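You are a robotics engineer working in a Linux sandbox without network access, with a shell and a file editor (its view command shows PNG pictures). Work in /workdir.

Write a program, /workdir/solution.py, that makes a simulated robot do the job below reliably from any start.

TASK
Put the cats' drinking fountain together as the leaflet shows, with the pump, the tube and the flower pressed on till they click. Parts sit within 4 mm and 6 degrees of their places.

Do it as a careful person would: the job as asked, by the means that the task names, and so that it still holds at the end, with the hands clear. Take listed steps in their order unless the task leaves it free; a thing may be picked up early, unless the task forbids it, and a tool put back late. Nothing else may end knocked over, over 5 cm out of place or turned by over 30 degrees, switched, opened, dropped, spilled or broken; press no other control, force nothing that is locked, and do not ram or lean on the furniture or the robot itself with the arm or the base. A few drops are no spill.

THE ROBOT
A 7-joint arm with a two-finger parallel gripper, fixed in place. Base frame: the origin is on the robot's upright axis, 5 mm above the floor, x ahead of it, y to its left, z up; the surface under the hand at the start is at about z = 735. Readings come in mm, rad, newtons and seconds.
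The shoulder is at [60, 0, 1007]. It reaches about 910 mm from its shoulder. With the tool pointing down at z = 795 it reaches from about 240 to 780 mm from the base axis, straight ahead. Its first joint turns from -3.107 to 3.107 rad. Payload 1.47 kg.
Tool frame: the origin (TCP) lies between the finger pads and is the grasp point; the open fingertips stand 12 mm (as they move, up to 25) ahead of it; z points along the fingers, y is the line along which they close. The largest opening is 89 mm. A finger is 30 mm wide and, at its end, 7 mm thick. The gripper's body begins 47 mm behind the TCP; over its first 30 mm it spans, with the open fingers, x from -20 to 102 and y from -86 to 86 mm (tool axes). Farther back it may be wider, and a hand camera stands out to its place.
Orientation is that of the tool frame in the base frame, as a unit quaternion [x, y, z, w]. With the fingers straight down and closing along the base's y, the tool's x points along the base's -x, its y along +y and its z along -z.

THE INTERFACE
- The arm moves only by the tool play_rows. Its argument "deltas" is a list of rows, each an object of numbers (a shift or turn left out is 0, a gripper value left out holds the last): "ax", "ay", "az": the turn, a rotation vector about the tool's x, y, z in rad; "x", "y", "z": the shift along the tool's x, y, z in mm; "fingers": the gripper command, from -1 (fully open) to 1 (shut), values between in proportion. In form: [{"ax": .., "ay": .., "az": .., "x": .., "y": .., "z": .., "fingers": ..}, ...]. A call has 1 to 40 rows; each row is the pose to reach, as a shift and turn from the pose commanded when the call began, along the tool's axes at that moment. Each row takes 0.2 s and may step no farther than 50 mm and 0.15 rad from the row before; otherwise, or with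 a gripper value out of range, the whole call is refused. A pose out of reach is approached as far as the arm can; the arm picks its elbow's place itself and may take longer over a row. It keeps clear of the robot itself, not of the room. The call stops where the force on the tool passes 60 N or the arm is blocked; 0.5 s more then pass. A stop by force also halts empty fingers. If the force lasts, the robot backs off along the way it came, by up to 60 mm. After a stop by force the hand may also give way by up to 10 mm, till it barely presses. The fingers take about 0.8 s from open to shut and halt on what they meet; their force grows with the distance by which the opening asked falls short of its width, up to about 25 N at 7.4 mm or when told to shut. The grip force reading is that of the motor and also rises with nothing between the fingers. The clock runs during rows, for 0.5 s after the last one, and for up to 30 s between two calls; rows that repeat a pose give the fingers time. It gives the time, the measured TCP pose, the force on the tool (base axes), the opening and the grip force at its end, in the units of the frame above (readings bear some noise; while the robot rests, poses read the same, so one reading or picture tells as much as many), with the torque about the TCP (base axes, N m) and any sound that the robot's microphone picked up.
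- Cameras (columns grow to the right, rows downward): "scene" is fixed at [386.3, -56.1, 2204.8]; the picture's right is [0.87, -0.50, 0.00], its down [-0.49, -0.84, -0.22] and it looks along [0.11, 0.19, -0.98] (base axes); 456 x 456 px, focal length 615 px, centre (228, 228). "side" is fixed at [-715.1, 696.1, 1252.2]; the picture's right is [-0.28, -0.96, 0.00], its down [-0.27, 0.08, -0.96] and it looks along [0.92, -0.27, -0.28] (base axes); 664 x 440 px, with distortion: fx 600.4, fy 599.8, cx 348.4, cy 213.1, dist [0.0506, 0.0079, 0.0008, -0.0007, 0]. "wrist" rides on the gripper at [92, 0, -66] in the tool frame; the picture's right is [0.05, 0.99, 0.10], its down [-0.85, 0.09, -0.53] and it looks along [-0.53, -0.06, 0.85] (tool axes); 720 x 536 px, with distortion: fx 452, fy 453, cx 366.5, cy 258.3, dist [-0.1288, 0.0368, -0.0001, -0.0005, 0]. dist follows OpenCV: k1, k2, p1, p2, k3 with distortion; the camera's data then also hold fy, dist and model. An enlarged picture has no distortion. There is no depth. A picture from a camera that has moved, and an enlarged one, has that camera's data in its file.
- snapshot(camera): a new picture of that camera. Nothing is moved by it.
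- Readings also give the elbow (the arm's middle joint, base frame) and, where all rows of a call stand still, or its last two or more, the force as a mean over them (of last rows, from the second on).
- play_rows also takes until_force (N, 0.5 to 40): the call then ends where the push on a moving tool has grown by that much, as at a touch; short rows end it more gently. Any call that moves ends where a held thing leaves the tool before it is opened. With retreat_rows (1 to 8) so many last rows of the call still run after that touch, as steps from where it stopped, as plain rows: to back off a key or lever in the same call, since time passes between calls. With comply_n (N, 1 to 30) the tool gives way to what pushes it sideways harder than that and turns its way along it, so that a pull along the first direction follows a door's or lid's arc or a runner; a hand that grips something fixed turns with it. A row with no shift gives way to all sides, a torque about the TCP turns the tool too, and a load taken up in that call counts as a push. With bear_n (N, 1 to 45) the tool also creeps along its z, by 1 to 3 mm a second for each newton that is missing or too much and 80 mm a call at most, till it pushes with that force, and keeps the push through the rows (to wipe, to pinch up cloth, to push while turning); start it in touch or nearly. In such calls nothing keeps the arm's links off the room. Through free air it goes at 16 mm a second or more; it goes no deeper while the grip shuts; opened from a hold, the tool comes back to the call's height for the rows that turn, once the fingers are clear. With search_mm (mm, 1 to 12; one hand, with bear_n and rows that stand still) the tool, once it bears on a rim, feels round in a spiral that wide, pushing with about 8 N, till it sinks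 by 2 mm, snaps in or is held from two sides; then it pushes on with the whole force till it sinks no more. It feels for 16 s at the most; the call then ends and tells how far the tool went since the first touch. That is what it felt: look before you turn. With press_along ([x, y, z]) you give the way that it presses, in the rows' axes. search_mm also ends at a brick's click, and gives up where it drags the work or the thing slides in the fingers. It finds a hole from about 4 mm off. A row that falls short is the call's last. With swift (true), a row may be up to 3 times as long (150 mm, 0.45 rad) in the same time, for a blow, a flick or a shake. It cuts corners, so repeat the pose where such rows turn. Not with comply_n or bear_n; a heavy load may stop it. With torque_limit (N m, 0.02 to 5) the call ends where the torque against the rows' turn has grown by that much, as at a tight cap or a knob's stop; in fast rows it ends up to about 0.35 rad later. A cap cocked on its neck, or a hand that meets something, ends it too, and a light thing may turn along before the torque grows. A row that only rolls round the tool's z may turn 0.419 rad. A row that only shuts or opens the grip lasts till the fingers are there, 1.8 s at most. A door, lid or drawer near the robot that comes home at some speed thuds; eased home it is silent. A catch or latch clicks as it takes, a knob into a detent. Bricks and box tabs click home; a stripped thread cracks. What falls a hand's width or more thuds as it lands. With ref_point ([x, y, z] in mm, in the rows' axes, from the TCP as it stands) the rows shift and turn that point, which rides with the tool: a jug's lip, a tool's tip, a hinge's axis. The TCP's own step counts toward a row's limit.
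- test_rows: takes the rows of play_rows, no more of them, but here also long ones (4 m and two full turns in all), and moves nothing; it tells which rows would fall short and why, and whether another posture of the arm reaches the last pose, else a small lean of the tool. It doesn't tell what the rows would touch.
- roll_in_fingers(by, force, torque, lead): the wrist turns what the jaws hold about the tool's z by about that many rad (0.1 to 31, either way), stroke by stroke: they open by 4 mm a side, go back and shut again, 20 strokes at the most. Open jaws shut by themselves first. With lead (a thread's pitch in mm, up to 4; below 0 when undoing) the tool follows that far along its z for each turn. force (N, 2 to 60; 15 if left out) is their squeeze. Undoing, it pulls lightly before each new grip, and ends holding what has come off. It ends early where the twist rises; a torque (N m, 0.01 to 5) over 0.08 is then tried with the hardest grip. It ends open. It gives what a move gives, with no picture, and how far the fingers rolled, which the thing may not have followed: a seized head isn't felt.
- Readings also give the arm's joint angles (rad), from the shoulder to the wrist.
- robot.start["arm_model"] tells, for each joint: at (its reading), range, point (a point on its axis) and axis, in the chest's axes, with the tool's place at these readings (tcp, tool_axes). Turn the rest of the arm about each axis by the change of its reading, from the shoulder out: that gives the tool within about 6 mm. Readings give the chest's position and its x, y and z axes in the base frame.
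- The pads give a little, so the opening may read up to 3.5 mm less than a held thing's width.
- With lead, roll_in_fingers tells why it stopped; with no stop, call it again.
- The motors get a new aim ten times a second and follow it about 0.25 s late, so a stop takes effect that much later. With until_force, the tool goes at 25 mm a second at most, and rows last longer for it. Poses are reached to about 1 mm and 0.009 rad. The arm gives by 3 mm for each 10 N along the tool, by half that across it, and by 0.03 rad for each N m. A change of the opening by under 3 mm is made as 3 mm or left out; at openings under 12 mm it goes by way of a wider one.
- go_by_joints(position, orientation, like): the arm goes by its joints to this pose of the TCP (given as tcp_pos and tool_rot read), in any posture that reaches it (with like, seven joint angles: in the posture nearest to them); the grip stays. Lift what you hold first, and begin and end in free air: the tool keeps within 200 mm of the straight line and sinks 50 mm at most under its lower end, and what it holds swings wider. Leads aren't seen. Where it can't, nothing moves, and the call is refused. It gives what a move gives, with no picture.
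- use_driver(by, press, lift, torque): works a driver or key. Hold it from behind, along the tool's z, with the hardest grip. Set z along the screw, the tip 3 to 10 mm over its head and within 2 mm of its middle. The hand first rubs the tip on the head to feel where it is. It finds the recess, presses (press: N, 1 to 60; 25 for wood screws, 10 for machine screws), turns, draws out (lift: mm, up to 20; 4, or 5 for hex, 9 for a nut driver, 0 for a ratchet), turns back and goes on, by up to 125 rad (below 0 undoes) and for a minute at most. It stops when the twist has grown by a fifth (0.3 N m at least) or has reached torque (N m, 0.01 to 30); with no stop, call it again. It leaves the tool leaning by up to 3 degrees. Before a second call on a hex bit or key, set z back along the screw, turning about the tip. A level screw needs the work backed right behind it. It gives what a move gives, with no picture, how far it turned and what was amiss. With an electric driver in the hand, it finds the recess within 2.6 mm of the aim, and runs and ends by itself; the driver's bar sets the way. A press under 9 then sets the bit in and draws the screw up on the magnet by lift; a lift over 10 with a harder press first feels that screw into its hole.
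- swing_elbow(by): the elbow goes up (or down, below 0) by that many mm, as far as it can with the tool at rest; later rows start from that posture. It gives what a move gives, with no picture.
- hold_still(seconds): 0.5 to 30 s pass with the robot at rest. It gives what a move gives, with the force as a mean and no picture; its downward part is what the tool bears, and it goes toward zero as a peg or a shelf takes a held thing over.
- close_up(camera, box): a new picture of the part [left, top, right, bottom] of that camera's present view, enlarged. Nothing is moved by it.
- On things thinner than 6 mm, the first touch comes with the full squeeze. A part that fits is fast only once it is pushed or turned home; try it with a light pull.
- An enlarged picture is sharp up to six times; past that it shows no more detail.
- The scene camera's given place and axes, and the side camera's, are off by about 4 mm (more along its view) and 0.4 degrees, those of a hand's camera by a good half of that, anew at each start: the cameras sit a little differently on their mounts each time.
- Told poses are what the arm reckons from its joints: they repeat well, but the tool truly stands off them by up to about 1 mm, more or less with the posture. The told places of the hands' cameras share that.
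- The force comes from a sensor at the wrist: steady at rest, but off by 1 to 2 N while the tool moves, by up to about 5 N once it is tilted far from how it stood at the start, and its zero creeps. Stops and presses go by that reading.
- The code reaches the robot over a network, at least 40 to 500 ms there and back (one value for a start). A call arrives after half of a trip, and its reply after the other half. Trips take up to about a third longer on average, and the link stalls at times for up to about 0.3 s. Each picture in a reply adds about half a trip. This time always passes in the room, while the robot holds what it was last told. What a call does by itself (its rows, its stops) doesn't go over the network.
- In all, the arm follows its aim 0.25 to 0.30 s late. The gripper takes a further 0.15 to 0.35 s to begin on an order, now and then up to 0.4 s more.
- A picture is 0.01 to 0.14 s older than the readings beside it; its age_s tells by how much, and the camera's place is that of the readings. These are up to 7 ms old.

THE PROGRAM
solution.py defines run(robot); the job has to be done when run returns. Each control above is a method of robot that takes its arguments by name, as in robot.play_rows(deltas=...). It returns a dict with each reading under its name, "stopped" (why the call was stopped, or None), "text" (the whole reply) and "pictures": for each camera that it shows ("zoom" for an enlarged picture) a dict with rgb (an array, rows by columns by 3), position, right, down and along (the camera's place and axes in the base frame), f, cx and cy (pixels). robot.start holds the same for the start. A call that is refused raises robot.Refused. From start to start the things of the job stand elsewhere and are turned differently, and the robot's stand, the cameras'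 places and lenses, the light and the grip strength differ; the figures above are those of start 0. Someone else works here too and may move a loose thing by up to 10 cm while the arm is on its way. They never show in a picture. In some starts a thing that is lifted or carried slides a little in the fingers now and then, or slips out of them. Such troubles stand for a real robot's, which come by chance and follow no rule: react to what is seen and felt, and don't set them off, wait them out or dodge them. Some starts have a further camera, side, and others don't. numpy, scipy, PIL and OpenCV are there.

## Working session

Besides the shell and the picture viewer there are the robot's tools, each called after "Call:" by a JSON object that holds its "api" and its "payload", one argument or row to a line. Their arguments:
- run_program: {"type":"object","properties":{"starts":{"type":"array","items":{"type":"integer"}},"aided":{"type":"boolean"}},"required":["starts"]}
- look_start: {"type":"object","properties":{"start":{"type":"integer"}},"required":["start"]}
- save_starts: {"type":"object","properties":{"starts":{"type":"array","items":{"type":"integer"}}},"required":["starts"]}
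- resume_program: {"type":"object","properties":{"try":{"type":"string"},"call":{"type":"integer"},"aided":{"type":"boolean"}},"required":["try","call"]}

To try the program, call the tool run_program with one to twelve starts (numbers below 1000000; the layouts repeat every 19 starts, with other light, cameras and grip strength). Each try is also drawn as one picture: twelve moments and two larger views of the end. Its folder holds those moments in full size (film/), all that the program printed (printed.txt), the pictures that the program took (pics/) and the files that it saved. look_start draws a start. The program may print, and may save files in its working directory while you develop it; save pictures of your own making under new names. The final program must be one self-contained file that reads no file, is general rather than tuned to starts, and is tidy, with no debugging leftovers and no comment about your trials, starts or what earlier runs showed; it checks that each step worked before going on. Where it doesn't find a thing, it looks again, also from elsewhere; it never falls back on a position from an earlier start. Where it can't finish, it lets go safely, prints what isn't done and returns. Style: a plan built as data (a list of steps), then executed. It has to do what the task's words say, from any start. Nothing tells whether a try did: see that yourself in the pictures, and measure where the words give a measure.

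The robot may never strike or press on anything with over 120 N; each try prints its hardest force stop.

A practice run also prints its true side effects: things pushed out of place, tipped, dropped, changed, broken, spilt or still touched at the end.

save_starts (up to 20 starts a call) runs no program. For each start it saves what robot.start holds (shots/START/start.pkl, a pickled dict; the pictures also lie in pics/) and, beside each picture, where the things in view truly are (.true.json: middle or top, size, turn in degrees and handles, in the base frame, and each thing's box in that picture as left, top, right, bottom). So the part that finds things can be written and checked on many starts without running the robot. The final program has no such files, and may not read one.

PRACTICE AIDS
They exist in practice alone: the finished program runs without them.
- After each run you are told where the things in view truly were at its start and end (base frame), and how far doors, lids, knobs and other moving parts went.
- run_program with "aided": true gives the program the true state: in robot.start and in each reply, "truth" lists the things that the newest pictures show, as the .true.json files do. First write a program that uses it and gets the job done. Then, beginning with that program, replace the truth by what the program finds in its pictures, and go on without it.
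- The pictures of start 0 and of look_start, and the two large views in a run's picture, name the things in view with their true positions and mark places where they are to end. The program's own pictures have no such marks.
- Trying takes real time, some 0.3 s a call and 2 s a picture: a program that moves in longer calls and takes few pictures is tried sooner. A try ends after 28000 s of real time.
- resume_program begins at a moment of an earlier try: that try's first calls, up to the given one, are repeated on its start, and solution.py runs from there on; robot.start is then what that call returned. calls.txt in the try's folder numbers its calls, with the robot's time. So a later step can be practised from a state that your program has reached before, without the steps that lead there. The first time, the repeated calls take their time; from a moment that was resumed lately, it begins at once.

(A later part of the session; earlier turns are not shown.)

```bash
cd /workdir && cat src/70_handling*
```

```text
# ---------------------------------------------------------------------------- taking and placing parts


@dataclass
class Hold:
    """A place at which a kind of part can be taken."""
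    width: float        # between the pads
    heights: tuple      # the best first
    cost: float = 0.0
    give: float = 0.0   # how far the part is squashed there
    yaws: tuple = tuple(around(24))


HOLDS = {"pump": [Hold(44, (16, 20, 24))],
         "sponge": [Hold(58, (12, 16, 20), give=11)],
         "tube": [Hold(18, (66, 58, 44))],
         "basket": [Hold(30, (18, 23))],
         "filter": [Hold(28, (19.5, 23), yaws=(-np.pi / 2, np.pi / 2)), Hold(12, (19.5, 23), 0.5, yaws=(0, np.pi))],
         "dish": [Hold(31, (22, 26))],
         "flower": [Hold(52, (18, 22))]}


@dataclass
class Grip:
    tool: np.ndarray    # the tool's pose in the part's frame
    width: float        # of the part, between the pads
    opening: float      # of the fingers, before and after
    give: float


def grips_of(part, awkward):
    """The ways to take the part as it lies, each with a cost; the awkward ones only on demand."""
    axis = part.pose[:3, 2]
    for hold in HOLDS[part.kind]:
        if abs(axis[2]) > 0.85 or part.shape.is_plate:
            frame = part.pose @ turn(np.pi * (axis[2] < 0), 0, 0)
            yaws, leans, spins, pads = hold.yaws, (0, 0.22, 0.4, 0.55, 0.7), (0,), ((0, 6),)
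            if awkward:
                leans, pads = leans + (-0.25, -0.5), pads + ((-8, 6), (8, 6))
        else:
            frame = turn(0, 0, direction(axis))
            yaws, leans = around(2), (0, 0.3, -0.3, 0.6, -0.6, 0.8, 0.95, 1.1)
            spins = (0, -0.2, 0.2, -0.4, 0.4) if awkward else (0,)
            pads = ((0, 6), (-7, 6), (7, 6), (-8, 3), (8, 3), (-10, 3), (-11, 2))
        width = part.scale * hold.width
        for yaw, lean, spin, (rank, height), (offset, bite) in product(yaws, leans, spins, enumerate(hold.heights), pads):
            tool = turn(0, 0, spin) @ inverse(part.pose) @ frame @ pointing_down(yaw, lean)
            tool[:3, 3] = part.scale * np.array([0, TAB_Y * (part.kind == "filter"), height])
            tool = tool @ shift(-offset, 0, bite - fingertip(width))
            cost = hold.cost + 0.3 * rank + 0.02 * abs(offset) + 0.05 * (6 - bite) + 2 * abs(spin)
            yield cost, Grip(tool, width, width + (6 if awkward else 10), hold.give)


class Handler(Workplace):
    """Takes parts, watches them in the fingers and lets them go."""

    def __init__(self, robot):
        super().__init__(robot)
        self.grip = None        # in which the load was taken
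        self.firm = 0.0         # the opening at which the fingers halted on it
        self.snags = []         # tool poses at which taking a part went wrong
        self.worktop = None     # outline of the area that is known to be table

    # -- choosing

    def strain(self, tools):
        """The cost for the arm to work at each tool pose and to rise from it."""
        lean = np.arccos(np.clip(-tools[..., 2, 2], -1, 1))
        above = tools.copy()
        above[..., 2, 3] = np.maximum(self.ceiling() + 40, tools[..., 2, 3] + 65)
        return np.where(lean < 1.15, lean ** 2 + 0.5 * (lean + posture(tools)[0] + posture(above)[0]), np.inf)

    def tightness(self, pose, grip, parts):
        """The crowding of the hand, from open to shut, round a part at the pose."""
        swing_out = shift(0, 0, fingertip(grip.width) - fingertip(grip.opening))
        return self.crowding(pose @ grip.tool @ swing_out, grip.opening, parts)

    def misgiving(self, tool, parts):
        """The cost of taking a part at a tool pose that has failed before, or with another in the line of sight."""
        sight = apply(tool, np.linspace(self.camera[:3, 3], 30 * UP, 24))
        failures = sum(np.all(np.less(difference(tool, snag), (20, 0.35))) for snag in self.snags)
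        return 1.5 * any(part.distance(sight).min() < 5 for part in parts) + (0, 1, 3, np.inf)[min(failures, 3)]

    def choose_grip(self, part, pose, goals, awkward=False):
        """The cost of the best way to take the part from the pose to one of the goals, and its grip."""
        lying, others = replace(part, pose=pose), self.known(part)
        costs, grips = zip(*grips_of(lying, awkward))
        costs = costs + self.strain(pose @ np.array([grip.tool for grip in grips]))
        picks = [(cost + self.tightness(pose, grip, others + [lying]) + self.misgiving(pose @ grip.tool, others), grip)
                 for cost, grip in zip(costs, grips) if cost < np.inf]
        pairs = [(cost + more, (goal, grip)) for cost, grip in sorted(picks, key=first)[:400] if cost < np.inf
                 for more, goal in self.rate_goals(goals, grip)]
        cost, pair = cheapest(pairs, lambda pair: self.tightness(*pair, others))
        return cost, pair and pair[1]

    def rate_goals(self, goals, grip):
        strains = self.strain(np.array([goal for _, goal in goals]).reshape(-1, 4, 4) @ grip.tool)
        return [(cost + strain, goal) for (cost, goal), strain in zip(goals, strains)]

    def choose_goal(self, goals):
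        """The best of the (cost, pose) goals for the load as it sits in the fingers now."""
        grip = replace(self.grip, tool=inverse(self.held))
        rated = [(cost + 0.1 * difference(goal @ grip.tool, self.arm.aim)[1], goal)
                 for cost, goal in self.rate_goals(goals, grip)]
        _, goal = cheapest(rated, lambda goal: self.tightness(raised(goal, 5), grip, self.known()))
        if goal is None:
            raise Trouble(f"the {self.load.kind} cannot be placed as it is held")
        return goal

    def inset(self, place):
        return cv2.pointPolygonTest(self.worktop, place[:2].tolist(), True)

    def free_spots(self, part, count):
        """Places on the table, apart from each other, with room for the part and the hand."""
        cells = (grid_of(500)[::8, ::8] + self.on_table(self.bowl.place)).reshape(-1, 3)
        room = np.min([np.linalg.norm((cells - other.place) * FLAT, axis=1) - other.extent
                       for other in self.known(part)], axis=0) - part.extent
        inset = np.array([self.inset(cell) for cell in cells])
        cost = (ramp(room, 120, 0) ** 2 + 5 * ramp(room, 10, -60) + 5 * ramp(inset - part.extent, 15, -60)
                + np.abs(stretch(cells) - 520) / 300 + 5 * (stretch(cells) > stretch(self.bowl.place)))
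        spots = []
        for _ in range(count):
            spots.append(cells[cost.argmin()])
            cost[np.linalg.norm(cells - spots[-1], axis=1) < 80] = np.inf
        return spots

    # -- taking

    def take(self, part, grip):
        """Comes down on the part, checking on the way that it still lies there, grips it and lifts it."""
        self.snags.append(part.pose @ grip.tool)
        self.travel(self.aloft(backed_off(part.pose @ grip.tool, 45)), WIDE_OPEN)
        views = [self.confirm(part)]
        self.arm.grip(grip.opening)
        self.reach_down(part, backed_off(part.pose @ grip.tool, 30), 5, raised)
        views.append(self.confirm(part))
        if len(self.sightings) < 3 and tilt_of(part.pose) < 1e-3:
            self.calibrate_on(part, views)
        self.reach_down(part, part.pose @ grip.tool, 3, backed_off)
        self.arm.squeeze(grip.width - (grip.give or 12))
        note("gripped", part.kind, self.arm.opening, grip.width, self.arm.reading["finger_force"], self.arm.reading["t"], self.arm.pose[:3, 3])
        self.load, self.held, self.grip, self.firm = part, inverse(grip.tool), grip, self.arm.opening
        if not -4.5 - grip.give < self.arm.opening - grip.width < 4.5:
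            self.let_go()
            raise Trouble(f"the fingers did not close on the {part.kind}")
        if self.arm.feel(raised(self.arm.aim, 20), force=9, step=4):
            self.let_go()
            raise Trouble(f"the {part.kind} did not come up")
        self.snags.pop()
        self.rise()
        self.watch_load(self.view())

    def reach_down(self, part, tool, step, above):
        self.arm.move(above(tool, (self.arm.aim - tool)[2, 3]))
        if self.arm.feel(tool, step=step) and (self.arm.pose - tool)[2, 3] > 2:
            self.rise()
            raise Trouble(f"the hand met something on its way to the {part.kind}")

    def confirm(self, part):
        view = self.view()
        quality, pose = best_fit([view], part, [part.pose], 4, others=self.known(part))
        note("confirm", part.kind, quality, (pose - part.pose)[:3, 3])
        if quality > 0.45:
            part.pose = pose
        elif len(visible_edges(view, part, part.pose, self.known(part))[0]) > 40:
            self.rise()
            part.pose = None
            raise Trouble(f"the {part.kind} no longer lies where it did")
        return view

    def load_seen(self, view):
        """Whether the load shows in the fingers; follows it if it has slid."""
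        squash = np.diag([1, self.arm.opening / self.grip.width if self.grip.give else 1, 1, 1])
        expected = view.tool @ squash @ self.held
        quality, pose = best_fit([view], self.load, [expected], 3, SPATIAL)
        if quality < 0.75:
            pivot = shift(0, 0, fingertip(view.opening) - 8)
            guesses = [view.tool @ shift(0, 0, slid) @ pivot @ turn(0, tipped, 0) @ inverse(pivot) @ squash @ self.held
                       for slid in np.arange(-6, 13, 3) for tipped in np.arange(-0.3, 0.31, 0.05)]
            quality, pose = max((quality + 0.05, pose), best_fit([view], self.load, guesses, 10, SPATIAL), key=first)
        self.load.pose = pose @ inverse(expected) @ view.tool @ self.held
        note("in hand", quality, support([view], self.load, expected), (inverse(view.tool) @ self.load.pose - self.held)[:3, 3], view.tool[:3, :3].T @ rotation_vector(pose @ inverse(expected)))
        if quality > 0.45:
            self.held = inverse(view.tool) @ self.load.pose
        return quality > 0.45

    def watch_load(self, view):
        if self.load_seen(view):
            return
        if self.arm.opening < self.firm - 1.5:
            raise Slipped(f"the {self.load.kind} is no longer in the fingers")
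        raise Trouble(f"the {self.load.kind} does not sit in the fingers as it did")

    # -- putting down

    def rise(self):
        self.arm.move(self.aloft(raised(self.arm.aim, 5)), step=15)

    def let_go(self):
        self.load.pose = self.arm.pose @ self.held
        self.load = None
        self.arm.grip(self.grip.opening)
        self.rise()

    def any_rests(self, part):
        """(cost, pose) goals for setting the part down somewhere, the more upright the better."""
        goals = []
        for (rank, spot), tilt in product(enumerate(self.free_spots(part, 2)), np.linspace(0, np.pi, 9)):
            tipped = turn(0, tilt, 0) @ shift(*-part.middle)
            tipped = raised(tipped, -replace(part, pose=tipped).core[:, 2].min())
            goals += [(0.3 * rank + 4 * tilt, shift(*spot) @ turn(0, 0, yaw) @ tipped @ turn(0, 0, spin))
                      for yaw, spin in product(around(8), around(1 if part.shape.is_plate else 12))]
        return goals

    def put_down(self, goals=()):
        """Sets the load on the table: in one of the goals, or else wherever there is room."""
        self.rise()
        goals = [*goals, *((cost + 20, pose) for cost, pose in self.any_rests(self.load))]
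        self.travel(self.aloft(self.choose_goal(goals) @ inverse(self.held)))
        self.load_seen(self.view())
        tool = self.choose_goal(goals) @ inverse(self.held)
        self.travel(self.aloft(tool))
        self.arm.feel(raised(tool, -6), force=3)
        self.let_go()

    def touch_down(self, places, doubt, way=np.zeros(3)):
        """Sets the shut fingertips on one of the places, with room to go the way; gives how much higher it was."""
        stances = [(0.3 * rank + (lean > 0), shift(*place) @ pointing_down(yaw, lean) @ shift(13.0 * (lean > 0), 0, -fingertip(0)))
                   for (rank, place), yaw, lean in product(enumerate(places), around(24), (0, 0.25, 0.5, 0.7))]
        costs, tools = map(np.array, zip(*stances))
        _, tool = cheapest(zip(costs + self.strain(tools) + self.strain(shift(*way) @ tools), tools),
                           lambda tool: self.crowding(raised(tool, 4), 0, self.known()))
        if tool is None:
            raise Trouble("the place to touch is out of reach")
        self.travel(self.aloft(raised(tool, doubt)), 0)
        if self.arm.feel(raised(tool, doubt), step=5) or not self.arm.feel(raised(tool, -doubt), 3, step=1.5):
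            self.rise()
            raise Trouble("the fingertips did not touch where they should")
        return (self.arm.pose - tool)[2, 3]

    def slide_aside(self, part):
        """Slides the part under the fingertips to where it has more room and is in easier reach."""
        def hindrance(way):
            place = part.place + way
            blocked = not all(self.has_room(part, shift(*share * way) @ part.pose) for share in (0.3, 0.6, 1, 1.15))
            room = min(other.distance(place + np.outer([0, 30, 60], UP)).min() for other in self.known(part))
            return (1000 * blocked + 2 * max(abs(stretch(place) - 500) - 150, 0) + 2 * max(75 - room, 0)
                    + 2 * max(20 - self.inset(place), 0) + 0.3 * np.linalg.norm(way))

        way = min((length * heading(yaw) for yaw in around(24) for length in (15, 30, 55, 90)), key=hindrance)
        cells = grid_of(4 * CELL).reshape(-1, 1, 3) * part.extent / (5 * CELL) + part.place * FLAT
        columns = cells + np.outer(np.arange(part.top, self.table, -1.0), UP)
        tops = [column[solid.argmax()] for column, solid in zip(columns, part.distance(columns) < 0) if solid.any()]
        best = part.place + 0.5 * part.extent * part.shape.is_plate * unit(way)
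        note("slide", part.kind, way)
        self.touch_down(sorted(tops, key=lambda top: np.linalg.norm((top - best) * FLAT))[:8], 10, way)
        self.arm.move(raised(self.arm.aim, -2.5))
        start = self.arm.pose
        self.arm.feel(shift(*way) @ self.arm.aim, force=10, step=5)
        part.pose = shift(*(self.arm.pose - start)[:3, 3] * FLAT) @ part.pose
        self.rise()

    def rearrange(self, part, goals):
        """Lays or slides the part elsewhere, so that from there it can be taken to a goal."""
        stages = [(self.choose_grip(part, pose, goals)[0] + 0.5 * rank, pose)
                  for rank, spot in enumerate(self.free_spots(part, 2)) for pose in resting_poses(part, spot, 12)]
        stages = [(cost, pose @ turn(0, 0, spin)) for cost, pose in stages if cost < np.inf
                  for spin in around(1 if part.kind == "filter" else 24)]
        for places, awkward in ((stages, False), (stages, True), (self.any_rests(part), True)):
            _, grip = self.choose_grip(part, part.pose, places, awkward)
            note("rearrange", part.kind, len(places), awkward, grip is not None)
            if grip:
                self.take(part, grip)
                self.put_down(stages)
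                return
        self.slide_aside(part)
```

```bash
cd /workdir && cat src/80_job*; cat dev/tail.py dev/build.py
```

```text
# ---------------------------------------------------------------------------- the job


@dataclass
class Seat:
    height: float       # over the table
    guided: float       # how far above the seat a part may be let go
    guide: str = None   # the part that shows where the seat is, past the held one
    push: float = 5.0   # the force, in N, with which a part is lowered


SEATS = {"pump": Seat(8, 4, "bowl"), "sponge": Seat(14, 26, "pump", push=10), "tube": Seat(38, 8, "pump"),
         "basket": Seat(46, 12), "filter": Seat(50.6, 2.5, "basket"), "dish": Seat(72.5, 3.5),
         "flower": Seat(111, 7, "tube")}
CLICKING = ("pump", "tube", "flower")
CLICK_TRAVEL, HARDEST_PRESS = 2.0, 52.0
BOWL_FLOOR = 8.0
BASKET_YAW = 0.62   # of its divider to the arm, at which the hand gets at both halves past the tube
FEELING_ROUND = np.vstack([np.zeros((1, 3)), 1.3 * heading(around(6)), 2.6 * heading(around(6) + 0.5)])


class Fountain(Handler):
    """The steps of the job."""

    def __init__(self, robot):
        super().__init__(robot)
        self.clicks_explained = 0

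    def seated(self, kind):
        return [part for part in self.parts if part.kind == kind and part.seated]

    def is_over_bowl(self, part):
        return part.pose is not None and np.linalg.norm((part.place - self.bowl.place) * FLAT) < self.bowl.extent

    def measure_bowl(self):
        """Finds the table's height by touch, then the parts' size and the cameras' errors."""
        bowl = self.bowl
        self.survey(bowl)
        if bowl.pose is None or fit_size(self.view_of(bowl.place, distance=270, lean=0.5), bowl, 35) < 0.25:
            raise Trouble("the bowl was not found")
        self.table += self.touch_down([apply(bowl.pose, bowl.scale * (BOWL_FLOOR * UP + 52 * heading(azimuth(bowl.place) + side)))
                                       for side in (1.8, -1.8)], 25)
        bowl.pose = touched = shift(*self.on_table(bowl.place))
        views = [self.view_of(bowl.place, side, 250, lean) for side, lean in ((2.0, 0), (0, 0), (-2.0, 0), (0, 0.5))]
        fit_size(views[-1], bowl, 8)
        if level_gap(bowl.pose, touched) > 7 or not self.calibrate_on(bowl, views):
            raise Trouble("the views of the bowl do not agree")
        bowl.seated = True
        scene = self.scene_view()
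        self.scene_error = (bowl.pose - best_fit([scene], bowl, [bowl.pose], 35, keep=1)[1])[:3, 3]
        scene.pose = shift(*self.scene_error) @ scene.told
        self.spot(scene, self.centre, self.parts[1:])
        feet = np.vstack([apply(part.pose, part.hull)[:, :2] for part in self.known()])
        self.worktop = cv2.convexHull(np.float32(feet))

    def find_fountain(self):
        """Checks where the bowl stands and, if it was moved, follows with all that is in it."""
        top = (self.seated("dish") or [self.bowl])[0]
        rims = [top] + [replace(dish, pose=shift(*top.pose[:3, 3] + SEATS["dish"].height * dish.scale * UP))
                        for dish in self.known(top) if dish.kind == "dish" and self.is_over_bowl(dish)]
        for side in (0, 1.5, -1.5):
            view = self.view_of(top.place, side, 360, lean=0.25)
            for rim in rims:
                guesses = [shift(*cell) @ rim.pose for cell in grid_of(105)[::14, ::14].reshape(-1, 3)]
                quality, pose = best_fit([view], rim, guesses, 19)
                moved = shift(*(pose - rim.pose)[:3, 3])
                note("fountain", rim.kind, quality, moved[:3, 3])
                if quality > 0.45:
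                    for part in list(filter(self.is_over_bowl, self.known())):
                        part.pose = moved @ part.pose
                    return

    def seats_for(self, part):
        """The poses in which the part may be seated, each with a cost."""
        lift = SEATS[part.kind].height * part.scale * UP
        if part.kind == "filter":
            basket = self.seated("basket")[0].pose
            halves = [shift(*self.on_table(basket[:3, 3]) + lift) @ turn(0, 0, direction(basket[:, 0]) + yaw)
                      for yaw in around(2)]
            return [(0, half) for half in halves
                    if all(half[:3, 1] @ other.pose[:3, 1] < 0 for other in self.seated("filter"))]
        post = (self.seated("tube") or self.seated("pump") or [self.bowl])[0]
        place = self.on_table(post.place) + lift
        yaws = around(24) + BASKET_YAW
        costs = 5 * np.abs(np.abs(np.sin(yaws)) - np.sin(BASKET_YAW)) * (part.kind == "basket")
        return [(cost, shift(*place) @ turn(0, 0, azimuth(place) + yaw)) for cost, yaw in zip(costs, yaws)]

    def put_in(self, kind):
        """Takes a part of the kind and lowers it into its seat."""
        part = next(part for part in self.parts if part.kind == kind and not part.seated)
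        if self.is_over_bowl(part) and self.sits_right(part):
            return
        for _ in range(4):
            self.locate(part)
            if self.is_over_bowl(part) and self.sits_right(part):
                return
            _, grip = self.choose_grip(part, part.pose, self.seats_for(part))
            if grip:
                break
            self.rearrange(part, self.seats_for(part))
        else:
            raise Trouble(f"the {kind} does not lie so that it can be put in")
        note("grip", kind, _, grip.tool[:3, 3], "lean", np.pi - tilt_of(part.pose @ grip.tool), np.pi - tilt_of(grip.tool))
        self.take(part, grip)
        self.lower_into(part, self.line_up(part))
        self.let_go()
        if not self.sits_right(part):
            raise Trouble(f"the {kind} does not sit right")

    def line_up(self, part):
        """Checks where the seat is, brings the held part over it and checks that too; gives the seat."""
        for guide in self.seated(SEATS[part.kind].guide):
            seat = self.choose_goal(self.seats_for(part))
            camera_side = direction((seat @ inverse(self.held))[:, 0]) - azimuth(guide.place)
            view = self.view_of(guide.place, camera_side, 190)
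            self.watch_load(view)
            quality, pose = best_fit([view], guide, twists(guide, guide.pose), 3, others=self.known(guide) + [part], keep=20)
            note("guide", guide.kind, quality, (pose - guide.pose)[:3, 3], rotation_vector(pose @ inverse(guide.pose)))
            if quality < 0.45:
                raise Trouble("the bowl is not where it was")
            guide.pose = pose
        self.travel(self.aloft(self.choose_goal(self.seats_for(part)) @ inverse(self.held)))
        self.watch_load(self.view())
        seat = self.choose_goal(self.seats_for(part))
        self.travel(self.aloft(seat @ inverse(self.held)))
        return seat

    def lower_into(self, part, seat):
        """Lowers the held part, feeling round for the seat if it lands on an edge."""
        tool = seat @ inverse(self.held)
        for offset in FEELING_ROUND:
            goal = shift(*offset) @ tool
            self.arm.move(raised(goal, (self.arm.aim - goal)[2, 3]))
            self.arm.feel(raised(goal, -4), SEATS[part.kind].push)
            note("lowered", part.kind, offset, (self.arm.pose - tool)[:3, 3], self.arm.force, self.arm.clicks)
            if (self.arm.pose - tool)[2, 3] < SEATS[part.kind].guided * part.scale:
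                return
            self.arm.move(raised(self.arm.aim, 3))
        raise Trouble(f"the {part.kind} did not sink into its seat")

    def sits_right(self, part, pressed=False):
        """Looks from two sides whether the part sits in a seat, and notes it as seated if so."""
        seat = min((seat for _, seat in self.seats_for(part)), key=lambda seat: difference(seat, part.pose)[1])
        views = self.views_of(apply(seat, part.middle), (-1.4, 1.4), 200 + 0.5 * part.shape.radius)
        landmark = replace(part, kind="filter's tab") if part.kind == "filter" else part
        guesses = twists(part, seat) + [raised(seat, 4)]
        quality, pose = best_fit(views, landmark, guesses, 4, SPATIAL, self.known(part), keep=20)
        levelled = shift(*apply(pose, part.middle)) @ turn(0, 0, direction(pose[:, 0])) @ shift(*-part.middle)
        proud = (levelled - seat)[2, 3]
        note("inspect", part.kind, quality, (levelled - seat)[:3, 3], tilt_of(pose))
        leeway = 2.5 + CLICK_TRAVEL * (part.kind in CLICKING and not pressed)
        if quality < part.shape.sure or level_gap(levelled, seat) > 5 or proud > leeway or tilt_of(pose) > 0.08:
            return False
        part.pose, part.seated = raised(levelled, -proud), True
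        for post in self.seated("tube"):
            quality, pose = best_fit(views, post, [post.pose], 3, others=self.known(post))
            note("post", quality, (pose - post.pose)[:3, 3])
            if quality > 0.6:
                post.pose = pose
        return True

    def press_home(self, kind):
        """Presses on the part's top, harder and harder, till it clicks."""
        if not self.seated(kind):
            self.put_in(kind)
        part = self.seated(kind)[0]
        part.seated = False
        if self.arm.clicks == self.clicks_explained:
            proud = self.touch_down([apply(part.pose, 2 * part.middle) + CLICK_TRAVEL * UP], 7) + CLICK_TRAVEL
            note("top", proud)
            self.arm.press(HARDEST_PRESS)
            self.rise()
            if self.arm.clicks == self.clicks_explained and proud > CLICK_TRAVEL / 2:
                raise Trouble(f"the {kind} did not click")
        if not self.sits_right(part, pressed=True):
            raise Trouble(f"the {kind} does not sit right after pressing")
        self.clicks_explained = self.arm.clicks

    def recover(self, trouble):
        """After a step went wrong: frees the hand and checks where the bowl stands."""
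        if self.load and isinstance(trouble, Slipped):
            self.let_go()
        self.rise()
        if self.bowl.seated:
            self.find_fountain()
        if self.load:
            self.put_down()

    def give_up(self, trouble):
        """Lets go of the load as gently as can be and withdraws."""
        with suppress(Trouble):
            self.recover(trouble)
        with suppress(Trouble):
            if self.load:
                self.arm.feel(raised(self.arm.aim, self.table - self.arm.aim[2, 3]), step=5)
                self.let_go()
            self.park()


@dataclass
class Step:
    goal: str
    action: Callable
    arguments: tuple = ()


PLAN = [
    Step("find the parts and measure the bowl", Fountain.measure_bowl),
    Step("set the pump in the bowl", Fountain.put_in, ("pump",)),
    Step("press the pump till it clicks", Fountain.press_home, ("pump",)),
    Step("slip the sponge over the pump", Fountain.put_in, ("sponge",)),
    Step("set the tube on the pump", Fountain.put_in, ("tube",)),
    Step("press the tube till it clicks", Fountain.press_home, ("tube",)),
    Step("lower the basket over the tube", Fountain.put_in, ("basket",)),
    Step("lay the first filter in the basket", Fountain.put_in, ("filter",)),
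    Step("lay the second filter in the basket", Fountain.put_in, ("filter",)),
    Step("lower the dish over the tube", Fountain.put_in, ("dish",)),
    Step("set the flower on the tube", Fountain.put_in, ("flower",)),
    Step("press the flower till it clicks", Fountain.press_home, ("flower",)),
    Step("take the hand away", Fountain.park),
]
ATTEMPTS = 8


def carry_out(step, fountain):
    """Tries the step till it works; gives the last trouble if it never does."""
    trouble = None
    for attempt in range(ATTEMPTS):
        fountain.setbacks = attempt
        try:
            if trouble:
                fountain.recover(trouble)
            if fountain.arm.is_twisted:
                fountain.park()
            step.action(fountain, *step.arguments)
            return None
        except Trouble as error:
            trouble = error
            print("trouble:", trouble)
    return trouble


def run(robot):
    fountain = Fountain(robot)
    for index, step in enumerate(PLAN):
        trouble = carry_out(step, fountain)
        if trouble:
            fountain.give_up(trouble)
            print("not done:", "; ".join(left.goal for left in PLAN[index:]))
            return
        print("done:", step.goal)


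# ---- development wrapper
import pickle, time, traceback
np.set_printoptions(suppress=True, precision=3, linewidth=200)
_notes = open('notes.txt', 'w')
_print = print
def print(*a):
    _print(*a, file=_notes)
    if str(a[0]).startswith(('not done','END','Trace')) or (SABOTAGE == [''] and not str(a[0]).startswith(('done','#'))): _print(*[str(x)[:900 if 'Trace' in str(x) else 60] for x in a])
def note(*a):
    _print("   ", *[round(float(x), 2) if isinstance(x, (float, np.floating)) else np.round(x, 1 if np.abs(x).max() > 1 else 2) if isinstance(x, (np.ndarray, list)) else x for x in a], file=_notes)
class _Spy:
    def __init__(s, robot):
        s._r = robot; s.start = robot.start; s.Refused = robot.Refused; s.log = []; s.last = robot.start; s.n = 0; s.heard = []; s.peak = 0
    def __getattr__(s, name):
        f = getattr(s._r, name)
        def call(**kw):
            r = f(**kw); s.n += 1
            if 'tcp_pos' in r: s.last = r; s.peak = max(s.peak, np.linalg.norm(r['wrist_force']))
            if r.get('heard'): note('#%d t%.1f HEARD' % (s.n, r['t']), r['heard']); s.heard.append(r['heard'])
            if r.get('stopped') and 'as much as was asked' not in r['stopped']: print('#%d t%.1f STOP' % (s.n, r['t']), r['stopped'][:200], r['tcp_pos'], r['gripper_width'])
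            if 'joint angles' in r and abs(r['joint angles'][0]) > 2.6: note('#%d ELBOW' % s.n, r['joint angles'])
            for cam, pic in (r.get('pictures') or {}).items():
                s.log.append(dict(n=s.n, cam=cam, pic={k: v for k, v in pic.items() if k != 'rgb'}, png=cv2.imencode('.jpg', pic['rgb'], [1, 97])[1], reading={k: v for k, v in s.last.items() if k not in ('pictures', 'text')}, truth=r.get('truth'),
                                  err=_job.camera_error, table=_job.table, parts=[dict(kind=p.kind, pose=p.pose, scale=p.scale, seated=p.seated) for p in _job.parts], held=_job.held if _job.load else None))
                note('#%d t%.1f pic %s' % (s.n, s.last['t'], cam))
            return r
        return call
_init = Fountain.__init__
def _new(self, robot):
    global _job
    _job = self; _init(self, robot)
Fountain.__init__ = _new
_lower = Fountain.lower_into
def _sab(self, part, seat):
    key = id(part)
    if part.kind in SABOTAGE and key not in _dropped:
        _dropped.add(key)
        rng = np.random.default_rng(int(abs(self.arm.pose[:3, 3]).sum() * 10) + SEED)
        off = rng.uniform(0, 95) * heading(azimuth(self.bowl.place) + np.pi + rng.uniform(-1.8, 1.8))
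        self.arm.move(shift(*off) @ self.arm.aim); self.arm.grip(self.grip.opening); self.arm.play([self.arm.aim] * 5)
        print('SABOTAGE', part.kind, off.round())
        raise Slipped('sabotage')
    _lower(self, part, seat)
_dropped = set()
Fountain.lower_into = _sab
_run = run
def run(robot):
    spy = _Spy(robot); t = time.process_time()
    if 'short' in SABOTAGE: del PLAN[6:-1]
    try: _run(spy)
    except Exception: print(traceback.format_exc()[-900:])
    print('END seated', sum(p.seated for p in _job.parts), 'heard', *spy.heard, 'peak %.0f N' % spy.peak, 'cpu', round(time.process_time() - t))
    pickle.dump(spy.log, open('log.pkl', 'wb')); _notes.close()
import glob,sys,re
s=''.join(open(f).read() for f in sorted(glob.glob('/workdir/src/*.py')))
if 'final' in sys.argv: s=re.sub(r'(?m)^ *note\(.*\n','',s)
else: s+=open('/workdir/dev/tail.py').read()+'SABOTAGE=%r\nSEED=%s\n'%((sys.argv+[''])[1].split(','),(sys.argv+['0','0'])[2])
open('/workdir/solution.py','w').write(s); compile(s,'solution.py','exec'); print(len(s.split('\n')),'lines')
```

```bash
cd /workdir && for s in 52 53; do echo "=== $s"; awk '/SABOTAGE/{f=1} f' runs/036_start$s/notes.txt | grep -v " pic " | grep -v "^    spot" | cut -c1-150 | head -70; done
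```

```text
=== 52
SABOTAGE basket [-1. -1.  0.]
trouble: sabotage
    fountain bowl 0.64 [ 0.24 -0.13  0.  ]
    inspect basket 0.77 [0.12 0.52 0.  ] 0.0
    post 0.66 [-0.15  0.14  0.  ]
done: lower the basket over the tube
    locate filter 0.99 [109.2 698.1 745.2] 0.0
    grip filter 1.01 [ 0.  47.7 42.1] lean 0.0 0.0
    confirm filter 0.95 [ 0.2  -0.17  0.  ]
    confirm filter 0.94 [-0.18  0.32  0.  ]
    gripped filter 28.5 28.36 25.9 376.2 [ 76.8 663.2 787. ]
    in hand 0.85 0.82 [-0.22  0.24  0.09] [ 0. -0.  0.]
    in hand 0.81 0.33 [-0.9  0.4  3.3] [ 0.   -0.05 -0.  ]
    guide basket 0.84 [-0.06 -0.25  0.  ] [ 0.  0. -0.]
    in hand 0.84 0.86 [ 0.18 -0.1  -0.21] [-0. -0.  0.]
    #223 t393.5 HEARD thud, thud
SABOTAGE filter [-73.  58.   0.]
trouble: sabotage
    fountain bowl 0.63 [ 0.15 -0.11  0.  ]
    locate filter 0.31 [413.2 520.1 745.2] 0.0
    hunt filter 0.56 [423.  497.8 814.5] 9.11 at [347.7 552.5 745.2]
    locate filter 0.97 [527.5 138.7 745.2] 0.0
    grip filter 1.01 [-0.  47.7 42.1] lean 0.0 0.0
    confirm filter 0.98 [ 0.19 -0.39  0.  ]
    confirm filter 0.89 [0.01 0.11 0.  ]
    gripped filter 28.5 28.36 26.1 449.7 [546.9 182.7 787.5]
    in hand 0.77 0.63 [-0.5  -0.06  0.3 ] [-0.01  0.01 -0.02]
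    in hand 0.8 0.6 [-0.04  0.44  0.2 ] [ 0.01 -0.01  0.02]
    guide basket 0.86 [-0.05  0.05  0.  ] [0. 0. 0.]
    in hand 0.81 0.77 [-0.26  0.07 -0.23] [ 0.   -0.01  0.02]
    lowered filter [0. 0. 0.] [ 0.63  0.29 -0.62] [-0.2  0.6  1. ] 2
    inspect filter 1.0 [-0.18  0.31 -0.6 ] 0.02
    post 0.77 [-0.38  0.26  0.  ]
done: lay the first filter in the basket
trouble: the hand camera cannot get near enough
    fountain bowl 0.64 [-0.21  0.14  0.  ]
trouble: the hand camera cannot get near enough
    fountain bowl 0.64 [-0.    0.06  0.  ]
trouble: the hand camera cannot get near enough
    fountain bowl 0.65 [ 0.06 -0.01  0.  ]
trouble: the hand camera cannot get near enough
    fountain bowl 0.66 [0.22 0.05 0.  ]
trouble: the hand camera cannot get near enough
    fountain bowl 0.65 [-0.48 -0.06  0.  ]
trouble: the hand camera cannot get near enough
    fountain bowl 0.65 [0.29 0.07 0.  ]
trouble: the hand camera cannot get near enough
    fountain bowl 0.64 [-0.15 -0.22  0.  ]
trouble: the hand camera cannot get near enough
    fountain bowl 0.62 [ 0.13 -0.08  0.  ]
not done: lay the second filter in the basket; lower the dish over the tube; set the flower on the tube; press the flower till it clicks; take the han
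END seated 6 heard snap snap thud, thud peak 36 N cpu 65
=== 53
SABOTAGE basket [-28.  22.   0.]
trouble: sabotage
    fountain bowl 0.69 [-0.08  0.3   0.  ]
    inspect basket 0.41 [ 2.5  3.  -2.1] 0.02
    locate basket 0.55 [430.2 545.8 748.2] 0.0
    hunt basket 0.38 [506.2 655.2 869.1] 33.73 at [412.  567.6 748.2]
    locate basket 0.94 [271.1 636.2 748.2] 0.0
    grip basket 1.05 [ 0.   0.  42.2] lean 0.0 0.0
    confirm basket 0.95 [-0.19 -0.07  0.  ]
    confirm basket 0.86 [0.03 0.05 0.  ]
    gripped basket 30.8 30.76 19.4 451.8 [271.  635.9 790.6]
    in hand 0.88 0.77 [ 0.46 -0.29  0.03] [ 0.    0.   -0.01]
    in hand 0.88 0.31 [-0.1  1.   0.7] [-0. -0.  0.]
    lowered basket [0. 0. 0.] [ 0.53 -0.13 -0.4 ] [ 0.3 -0.5  0.6] 2
    inspect basket 0.78 [-0.5   0.33 -0.25] 0.0
    post 0.73 [ 0.08 -0.34  0.  ]
done: lower the basket over the tube
    locate filter 0.89 [-34.  758.  748.2] 0.0
    rearrange filter 24 False True
    confirm filter 0.99 [-0.06  0.29  0.  ]
    confirm filter 0.97 [ 0.09 -0.48  0.  ]
    gripped filter 12.4 12.3 20.4 510.8 [  4.7 729.3 790.5]
    in hand 0.91 0.67 [ 0.18 -0.31  0.08] [ 0.01 -0.01  0.  ]
    in hand 0.96 0.5 [-0.63  0.76  0.15] [-0.  0. -0.]
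    locate filter 0.95 [500.6 389.6 748.2] 0.0
    grip filter 0.95 [ 0.  48.3 42.3] lean 0.0 0.0
    confirm filter 0.98 [ 0.05 -0.18  0.  ]
    confirm filter 0.91 [ 0.06 -0.19  0.  ]
    gripped filter 28.8 28.71 20.2 550.4 [500.2 341.1 790.8]
    in hand 0.84 0.66 [-0.18 -0.85  0.15] [ 0.  0. -0.]
    in hand 0.84 0.57 [-0.86  0.75  0.46] [0.01 0.   0.  ]
    guide basket 0.83 [-0.25  0.24  0.  ] [0. 0. 0.]
    in hand 0.85 0.67 [ 0.8  -0.08 -0.41] [-0.  0.  0.]
SABOTAGE filter [-80.   5.   0.]
trouble: sabotage
    fountain bowl 0.67 [-1.1 -0.9  0. ]
    locate filter 0.22 [333.3 558.  748.2] 0.0
    hunt filter 0.78 [206.6 570.5 775.2] 21.14 at [317.  550.7 748.2]
    grip filter 1.37 [ 0.  48.3 42.3] lean 0.37 0.0
    confirm filter 0.6 [0.38 0.67 0.  ]
    confirm filter 0.57 [-0.94  0.54  0.  ]
    gripped filter 16.3 28.71 0.0 612.5 [199.7 569.8 804.1]
trouble: the fingers did not close on the filter
    fountain bowl 0.65 [-0.56 -0.11  0.  ]
    locate filter 0.45 [167.1 572.4 748.2] 0.0
    hunt filter 0.75 [206.2 570.4 774.7] 21.24 at [205.1 569.1 748.2]
    grip filter 1.66 [-0.  48.3 42.3] lean 0.37 0.0
    confirm filter 0.76 [ 0.3  -0.23  0.  ]
    confirm filter 0.76 [0.04 0.25 0.  ]
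    gripped filter 16.8 28.71 0.1 666.2 [201.2 569.9 803.2]
trouble: the fingers did not close on the filter
    fountain bowl 0.65 [ 0.38 -0.09  0.  ]
    locate filter 0.57 [167.  573.5 748.2] 0.0
    hunt filter 0.78 [206.3 570.2 774.9] 21.14 at [206.8 569.5 748.2]
    grip filter 2.37 [ 0.  48.3 42.3] lean 0.37 0.0
    confirm filter 0.59 [ 0.87 -0.14  0.  ]
    confirm filter 0.55 [-0.29 -0.53  0.  ]
    gripped filter 16.8 28.71 0.1 720.9 [201.3 571.2 803.7]
trouble: the fingers did not close on the filter
    fountain bowl 0.65 [0.32 0.14 0.  ]
    locate filter 0.47 [167.  573.9 748.2] 0.0
    hunt filter 0.74 [206.4 570.2 775.1] 21.22 at [206.9 571.1 748.2]
    grip filter 2.66 [-0.  48.3 42.3] lean 0.37 0.0
    confirm filter 0.75 [0.06 0.32 0.  ]
    confirm filter 0.71 [ 0.09 -0.27  0.  ]
    gripped filter 17.2 28.71 0.1 777.8 [201.1 570.9 803.7]
trouble: the fingers did not close on the filter
    fountain bowl 0.64 [1.2 0.4 0. ]
    locate filter 0.47 [166.8 578.8 748.2] 0.0
    hunt filter 0.79 [206.2 570.4 774.8] 21.27 at [206.6 570.5 748.2]
```

```bash
cd /workdir && for s in 55 57; do echo "=== $s"; awk '/SABOTAGE filter/{f=1} f' runs/036_start$s/notes.txt | grep -v " pic " | grep -v "^    spot\|confirm\|in hand\|fountain\|post" | cut -c1-130 | head -45; done
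```

```text
=== 55
SABOTAGE filter [ 18. -19.   0.]
trouble: sabotage
    inspect filter 0.74 [-3.3 -3.8 -1. ] 0.38
    locate filter 0.3 [343.1 416.2 741.4] 0.0
    hunt filter 0.48 [452.7 465.7 803.7] 3.44 at [388.3 443.3 741.4]
    locate filter 0.96 [501.3  82.2 741.4] 0.0
    grip filter 0.94 [-0.  44.2 40.4] lean 0.0 0.0
    gripped filter 26.4 26.27 28.1 697.2 [540.3 101.2 781.5]
    guide basket 0.75 [-0.5  -0.58  0.  ] [ 0.  0. -0.]
    lowered filter [0. 0. 0.] [-0.13  0.59 -0.66] [-0.2 -0.1  0.2] 2
    inspect filter 1.0 [ 1.2  0.7 -1. ] 0.02
done: lay the first filter in the basket
    locate filter 0.37 [409.5  56.  741.4] 0.0
    hunt filter 0.38 [436.5  72.9 778.5] 60.96 at [437.1  38.7 741.4]
    locate filter 0.38 [459.2  81.9 741.4] 0.0
    hunt filter 0.27 [517.5 -42.5 802.8] 57.42 at [434.5  41.  741.4]
    locate filter 0.37 [436.  454.2 741.4] 0.0
    hunt filter 0.43 [459.6 460.3 832.9] 24.23 at [409.1 458.7 741.4]
    locate filter 0.43 [455.5  86.8 741.4] 0.0
    hunt filter 0.4 [424.4   8.8 842.9] 59.99 at [430.3  46.9 741.4]
    locate filter 0.53 [387.  442.8 741.4] 0.0
    hunt filter 0.51 [449.3 446.5 824.1] 12.28 at [409.1 458.7 741.4]
trouble: the filter was not found
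    locate filter 0.31 [397.6  76.8 741.4] 0.0
    hunt filter 0.34 [427.4 -58.3 811.2] 48.37 at [435.7  39.8 741.4]
    locate filter 0.5 [371.7 459.3 741.4] 0.0
    hunt filter 0.43 [459.1 461.6 826.3] 8.87 at [409.  458.8 741.4]
    locate filter 0.31 [393.6  83.3 741.4] 0.0
    hunt filter 0.34 [454.8  21.  808.1] 58.24 at [431.6  45.3 741.4]
    locate filter 0.33 [445.4 456.8 741.4] 0.0
    hunt filter 0.55 [451.7 450.4 822.1] 8.53 at [409.  458.8 741.4]
trouble: the filter was not found
    locate filter 0.3 [460.5  82.5 741.4] 0.0
    hunt filter 0.26 [412.   42.2 820.8] 60.04 at [436.2  39.4 741.4]
    locate filter 0.37 [432.4 462.8 741.4] 0.0
    hunt filter 0.44 [447.9 449.9 824.7] 10.98 at [409.  459.  741.4]
    locate filter 0.32 [457.1  86.4 741.4] 0.0
    hunt filter 0.32 [435.3  58.9 800.2] 62.8 at [433.4  44.  741.4]
    locate filter 0.36 [372.  446.6 741.4] 0.0
    hunt filter 0.48 [455.8 454.  823.3] 12.47 at [409.  459.  741.4]
trouble: the filter was not found
    locate filter 0.27 [459.3  83.8 741.4] 0.0
    hunt filter 0.27 [347.8  42.5 878. ] 36.08 at [436.3  39.4 741.4]
    locate filter 0.25 [392.4 441.  741.4] 0.0
    hunt filter 0.45 [454.8 448.1 827.2] 15.4 at [409.1 459.2 741.4]
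=== 57
SABOTAGE filter [-61. -36.   0.]
trouble: sabotage
    locate filter 0.53 [583.1 274.4 734.7] 0.0
    hunt filter 0.52 [588.1 335.5 798.5] 1.37 at [523.6 296.2 734.7]
    locate filter 0.33 [ 856.5 -386.3  734.7] 0.0
    hunt filter 0.66 [ 988.4 -332.9  790.8] 53.77 at [ 868.  -348.7  734.7]
    rearrange filter 24 False False
    rearrange filter 24 True False
    rearrange filter 144 True False
    slide filter [-63.6  63.6   0. ]
trouble: the place to touch is out of reach
    locate filter 0.4 [1031.5 -375.5  734.7] 0.0
    hunt filter 0.48 [1043.7 -265.5  807.9] 47.48 at [ 988.4 -332.9  734.7]
    locate filter 0.42 [ 854.9 -410.2  734.7] 0.0
    hunt filter 0.57 [ 954.8 -377.7  805. ] 53.56 at [ 868.8 -349.3  734.7]
    locate filter 0.5 [639.6 292.6 734.7] 0.0
    hunt filter 0.51 [665.  297.2 801. ] 7.91 at [623.6 314.3 734.7]
    locate filter 0.41 [ 846.8 -406.9  734.7] 0.0
    hunt filter 0.64 [ 944.  -294.7  860.8] 53.74 at [ 869.  -348.7  734.7]
    locate filter 0.5 [643.1 293.3 734.7] 0.0
    hunt filter 0.48 [580.6 330.7 802.5] 1.92 at [623.6 314.3 734.7]
trouble: the filter was not found
    locate filter 0.4 [ 843.9 -408.4  734.7] 0.0
    #358 ELBOW [ 2.6 -0.9 -2.5  1.1 -1.2  1.   1.4]
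    #359 ELBOW [ 2.6 -0.9 -2.5  1.1 -1.2  1.   1.4]
    hunt filter 0.63 [ 984.5 -352.6  803.6] 60.77 at [ 868.4 -348.9  734.7]
    #368 ELBOW [ 3.1 -1.  -1.9  1.2 -0.9  1.5 -0.4]
    #369 ELBOW [ 3.1 -1.  -1.9  1.2 -0.9  1.5 -0.4]
    locate filter 0.23 [641.5 321.1 734.7] 0.0
    #371 ELBOW [ 3.1 -0.9 -2.1  1.  -0.8  1.6  1.9]
    #373 ELBOW [ 2.7 -1.1 -1.6  1.4 -1.   1.4 -0.1]
    #375 ELBOW [ 2.8 -1.1 -1.5  1.4 -1.1  1.7 -2. ]
    hunt filter 0.47 [585.3 334.9 806.9] 6.13 at [623.  313.7 734.7]
    untwist [ 0.6 -1.  -1.2  2.2 -0.9  1.5  0.7]
    locate filter 0.4 [ 843.9 -408.5  734.7] 0.0
    hunt filter 0.52 [ 955.1 -351.2  830.1] 51.84 at [ 868.3 -348.7  734.7]
    locate filter 0.57 [645.9 298.1 734.7] 0.0
    hunt filter 0.48 [666.1 295.1 797.6] 3.61 at [623.  313.7 734.7]
trouble: the filter was not found
    locate filter 0.43 [ 845.1 -411.4  734.7] 0.0
    hunt filter 0.47 [ 942.4 -377.1  817.3] 52.15 at [ 868.9 -348.7  734.7]
    #417 ELBOW [ 3.  -1.  -2.   1.2 -0.9  1.4 -0.7]
    locate filter 0.68 [641.1 297.  734.7] 0.0
    #419 ELBOW [ 3.  -0.7 -2.2  1.3 -0.6  1.4  2.7]
    #420 ELBOW [ 3.  -0.7 -2.2  1.3 -0.6  1.4  2.7]
```

```bash
cd /workdir && for s in 56; do echo "=== $s"; awk '/SABOTAGE dish/{f=1} f' runs/036_start$s/notes.txt | grep -v " pic " | grep -v "^    spot\|confirm\|in hand\|fountain\|post" | cut -c1-130 | head -40; done; ls runs/036_start56 runs/036_start56/film
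```

```text
=== 56
SABOTAGE dish [-14.   5.   0.]
trouble: sabotage
    inspect dish 0.23 [-1.2  3.   0.7] 0.02
    locate dish 0.0 [676.3  43.5 742.1] 0.0
    hunt dish 0.78 [672.8  45.9 860.6] 24.46 at [676.3  43.5 742.1]
    inspect dish 0.21 [1.  0.8 5.1] 0.02
    grip dish 1.07 [-0.  -0.  39.1] lean 0.43 0.0
    gripped dish 28.8 28.73 27.5 971.6 [663.4  49.5 882.7]
    lowered dish [0. 0. 0.] [ 0.8  0.2 -1. ] [ 0.4  0.1 -2. ] 2
    inspect dish 0.91 [-0.46  0.38 -0.33] 0.0
done: lower the dish over the tube
    locate flower 0.83 [ 565.5 -108.7  742.1] 0.0
    grip flower 0.29 [ 0.   0.  33.6] lean 0.0 0.0
    gripped flower 48.0 48.19 27.8 1021.9 [ 565.2 -109.2  775.9]
    guide tube 0.83 [-0.6  0.   0. ] [0. 0. 0.]
SABOTAGE flower [-1.  3.  0.]
trouble: sabotage
    inspect flower 0.29 [ 2.1  4.2 -1.2] 0.07
    locate flower 0.0 [688.6  42.2 742.1] 0.0
    hunt flower 0.74 [668.3  94.1 834.9] 178.08 at [688.6  42.2 742.1]
    inspect flower 0.27 [ 1.3  3.9 -1. ] 0.08
    rearrange flower 672 False False
    rearrange flower 672 True False
    rearrange flower 1728 True True
    gripped flower 47.7 48.19 27.2 1125.8 [667.2  95.4 849.5]
    locate flower 0.49 [447.2 323.9 742.1] 0.0
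    hunt flower 0.9 [437.6 317.1 756.9] 179.57 at [469.9 319.5 742.1]
    rearrange flower 672 False False
    rearrange flower 672 True False
    rearrange flower 1728 True True
    gripped flower 48.4 48.19 28.1 1199.1 [439.1 315.2 771.5]
    locate flower 0.55 [478.7 301.2 742.1] 0.0
    hunt flower 0.89 [472.8 291.4 756.7] 179.27 at [470.4 319.8 742.1]
    rearrange flower 672 False False
    rearrange flower 672 True False
    rearrange flower 1728 True True
    gripped flower 47.7 48.19 27.8 1274.6 [474.5 289.6 771.6]
    locate flower 0.6 [475.9 299.3 742.1] 0.0
    grip flower 0.29 [-0.   0.  33.6] lean 0.0 0.0
trouble: the flower no longer lies where it did
runs/036_start56:
calls.txt
film
film.png
log.pkl
notes.txt
pics
printed.txt
solution.py

runs/036_start56/film:
00_0s.png
01_59s.png
02_148s.png
03_237s.png
04_374s.png
05_677s.png
06_842s.png
07_1185s.png
08_1480s.png
09_1846s.png
10_2570s.png
11_2724s.png
```

```bash
cd /workdir && awk '/SABOTAGE dish/{f=1} f' runs/036_start56/notes.txt | grep -v " pic " | grep -v "^    spot\|confirm\|in hand\|fountain\|post\|672\|locate" | cut -c1-130 | tail -n +26 | head -40; echo ==== 55;  awk '/first filter/{f=1} f' runs/036_start55/notes.txt | grep -v " pic " | grep -v "^    spot\|fountain\|post\|locate\|hunt filter 0.[2345]" | cut -c1-130 | head -30; cat runs/036_start55/printed.txt | tail -5
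```

```text
    grip flower 0.29 [-0.   0.  33.6] lean 0.0 0.0
trouble: the flower no longer lies where it did
    rearrange flower 1728 True True
    gripped flower 47.7 48.19 27.8 1364.0 [469.2 281.5 767.3]
    rearrange flower 1728 True True
    gripped flower 47.7 48.19 28.1 1417.9 [457.7 300.4 766.8]
    rearrange flower 1728 True True
    gripped flower 47.7 48.19 27.6 1473.0 [459.4 300.3 767.5]
    rearrange flower 1728 True True
    gripped flower 47.7 48.19 27.5 1528.3 [464.2 300.6 767.6]
trouble: the flower does not lie so that it can be put in
    rearrange flower 1728 True True
    gripped flower 47.7 48.19 27.9 1590.7 [464.2 299.1 767.5]
    rearrange flower 1728 True True
    gripped flower 47.7 48.19 27.9 1642.0 [499.8 237.4 767.7]
    rearrange flower 1728 True True
    gripped flower 48.0 48.19 28.1 1693.9 [506.6 237.9 767.2]
    rearrange flower 1728 True True
    gripped flower 48.0 48.19 27.7 1747.6 [506.7 237.9 767.2]
trouble: the flower does not lie so that it can be put in
    rearrange flower 1728 True True
    gripped flower 47.7 48.19 28.1 1807.3 [504.7 238.7 767.9]
    rearrange flower 1728 True True
    gripped flower 47.7 48.19 27.6 1860.1 [457.6 301.1 767.4]
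    rearrange flower 1728 True True
    gripped flower 47.7 48.19 27.9 1915.7 [463.8 300.4 767.6]
    rearrange flower 1728 True True
    gripped flower 47.7 48.19 27.3 1970.7 [464.2 300.5 767.7]
trouble: the flower does not lie so that it can be put in
    rearrange flower 1728 True True
    gripped flower 47.7 48.19 28.0 2033.9 [467.5 295.  767.8]
    rearrange flower 1728 True True
    gripped flower 47.7 48.19 27.6 2091.4 [457.8 300.2 767.4]
    rearrange flower 1728 True True
    gripped flower 47.7 48.19 27.8 2150.7 [458.4 300.3 767.4]
    rearrange flower 1728 True True
    gripped flower 48.0 48.19 28.2 2208.1 [467.9 294.4 767.1]
trouble: the flower does not lie so that it can be put in
    rearrange flower 1728 True True
    gripped flower 47.7 48.19 27.8 2273.3 [466.7 300.6 767.3]
==== 55
done: lay the first filter in the basket
trouble: the filter was not found
trouble: the filter was not found
trouble: the filter was not found
trouble: the filter was not found
trouble: the filter was not found
trouble: the filter was not found
trouble: the filter was not found
    hunt filter 0.0 [449.9 459.6 800.7] 0.38 at [409.1 459.  741.4]
trouble: the filter was not found
not done: lay the second filter in the basket; lower the dish over the tube; set the flower on the tube; press the flower till it 
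END seated 6 heard snap snap thud, thud, thud, thud peak 27 N cpu 366
not done: lay the second filter in the basket; lower the dish over the
END seated 6 heard snap snap thud, thud, thud, thud peak 27 N cpu 366
```

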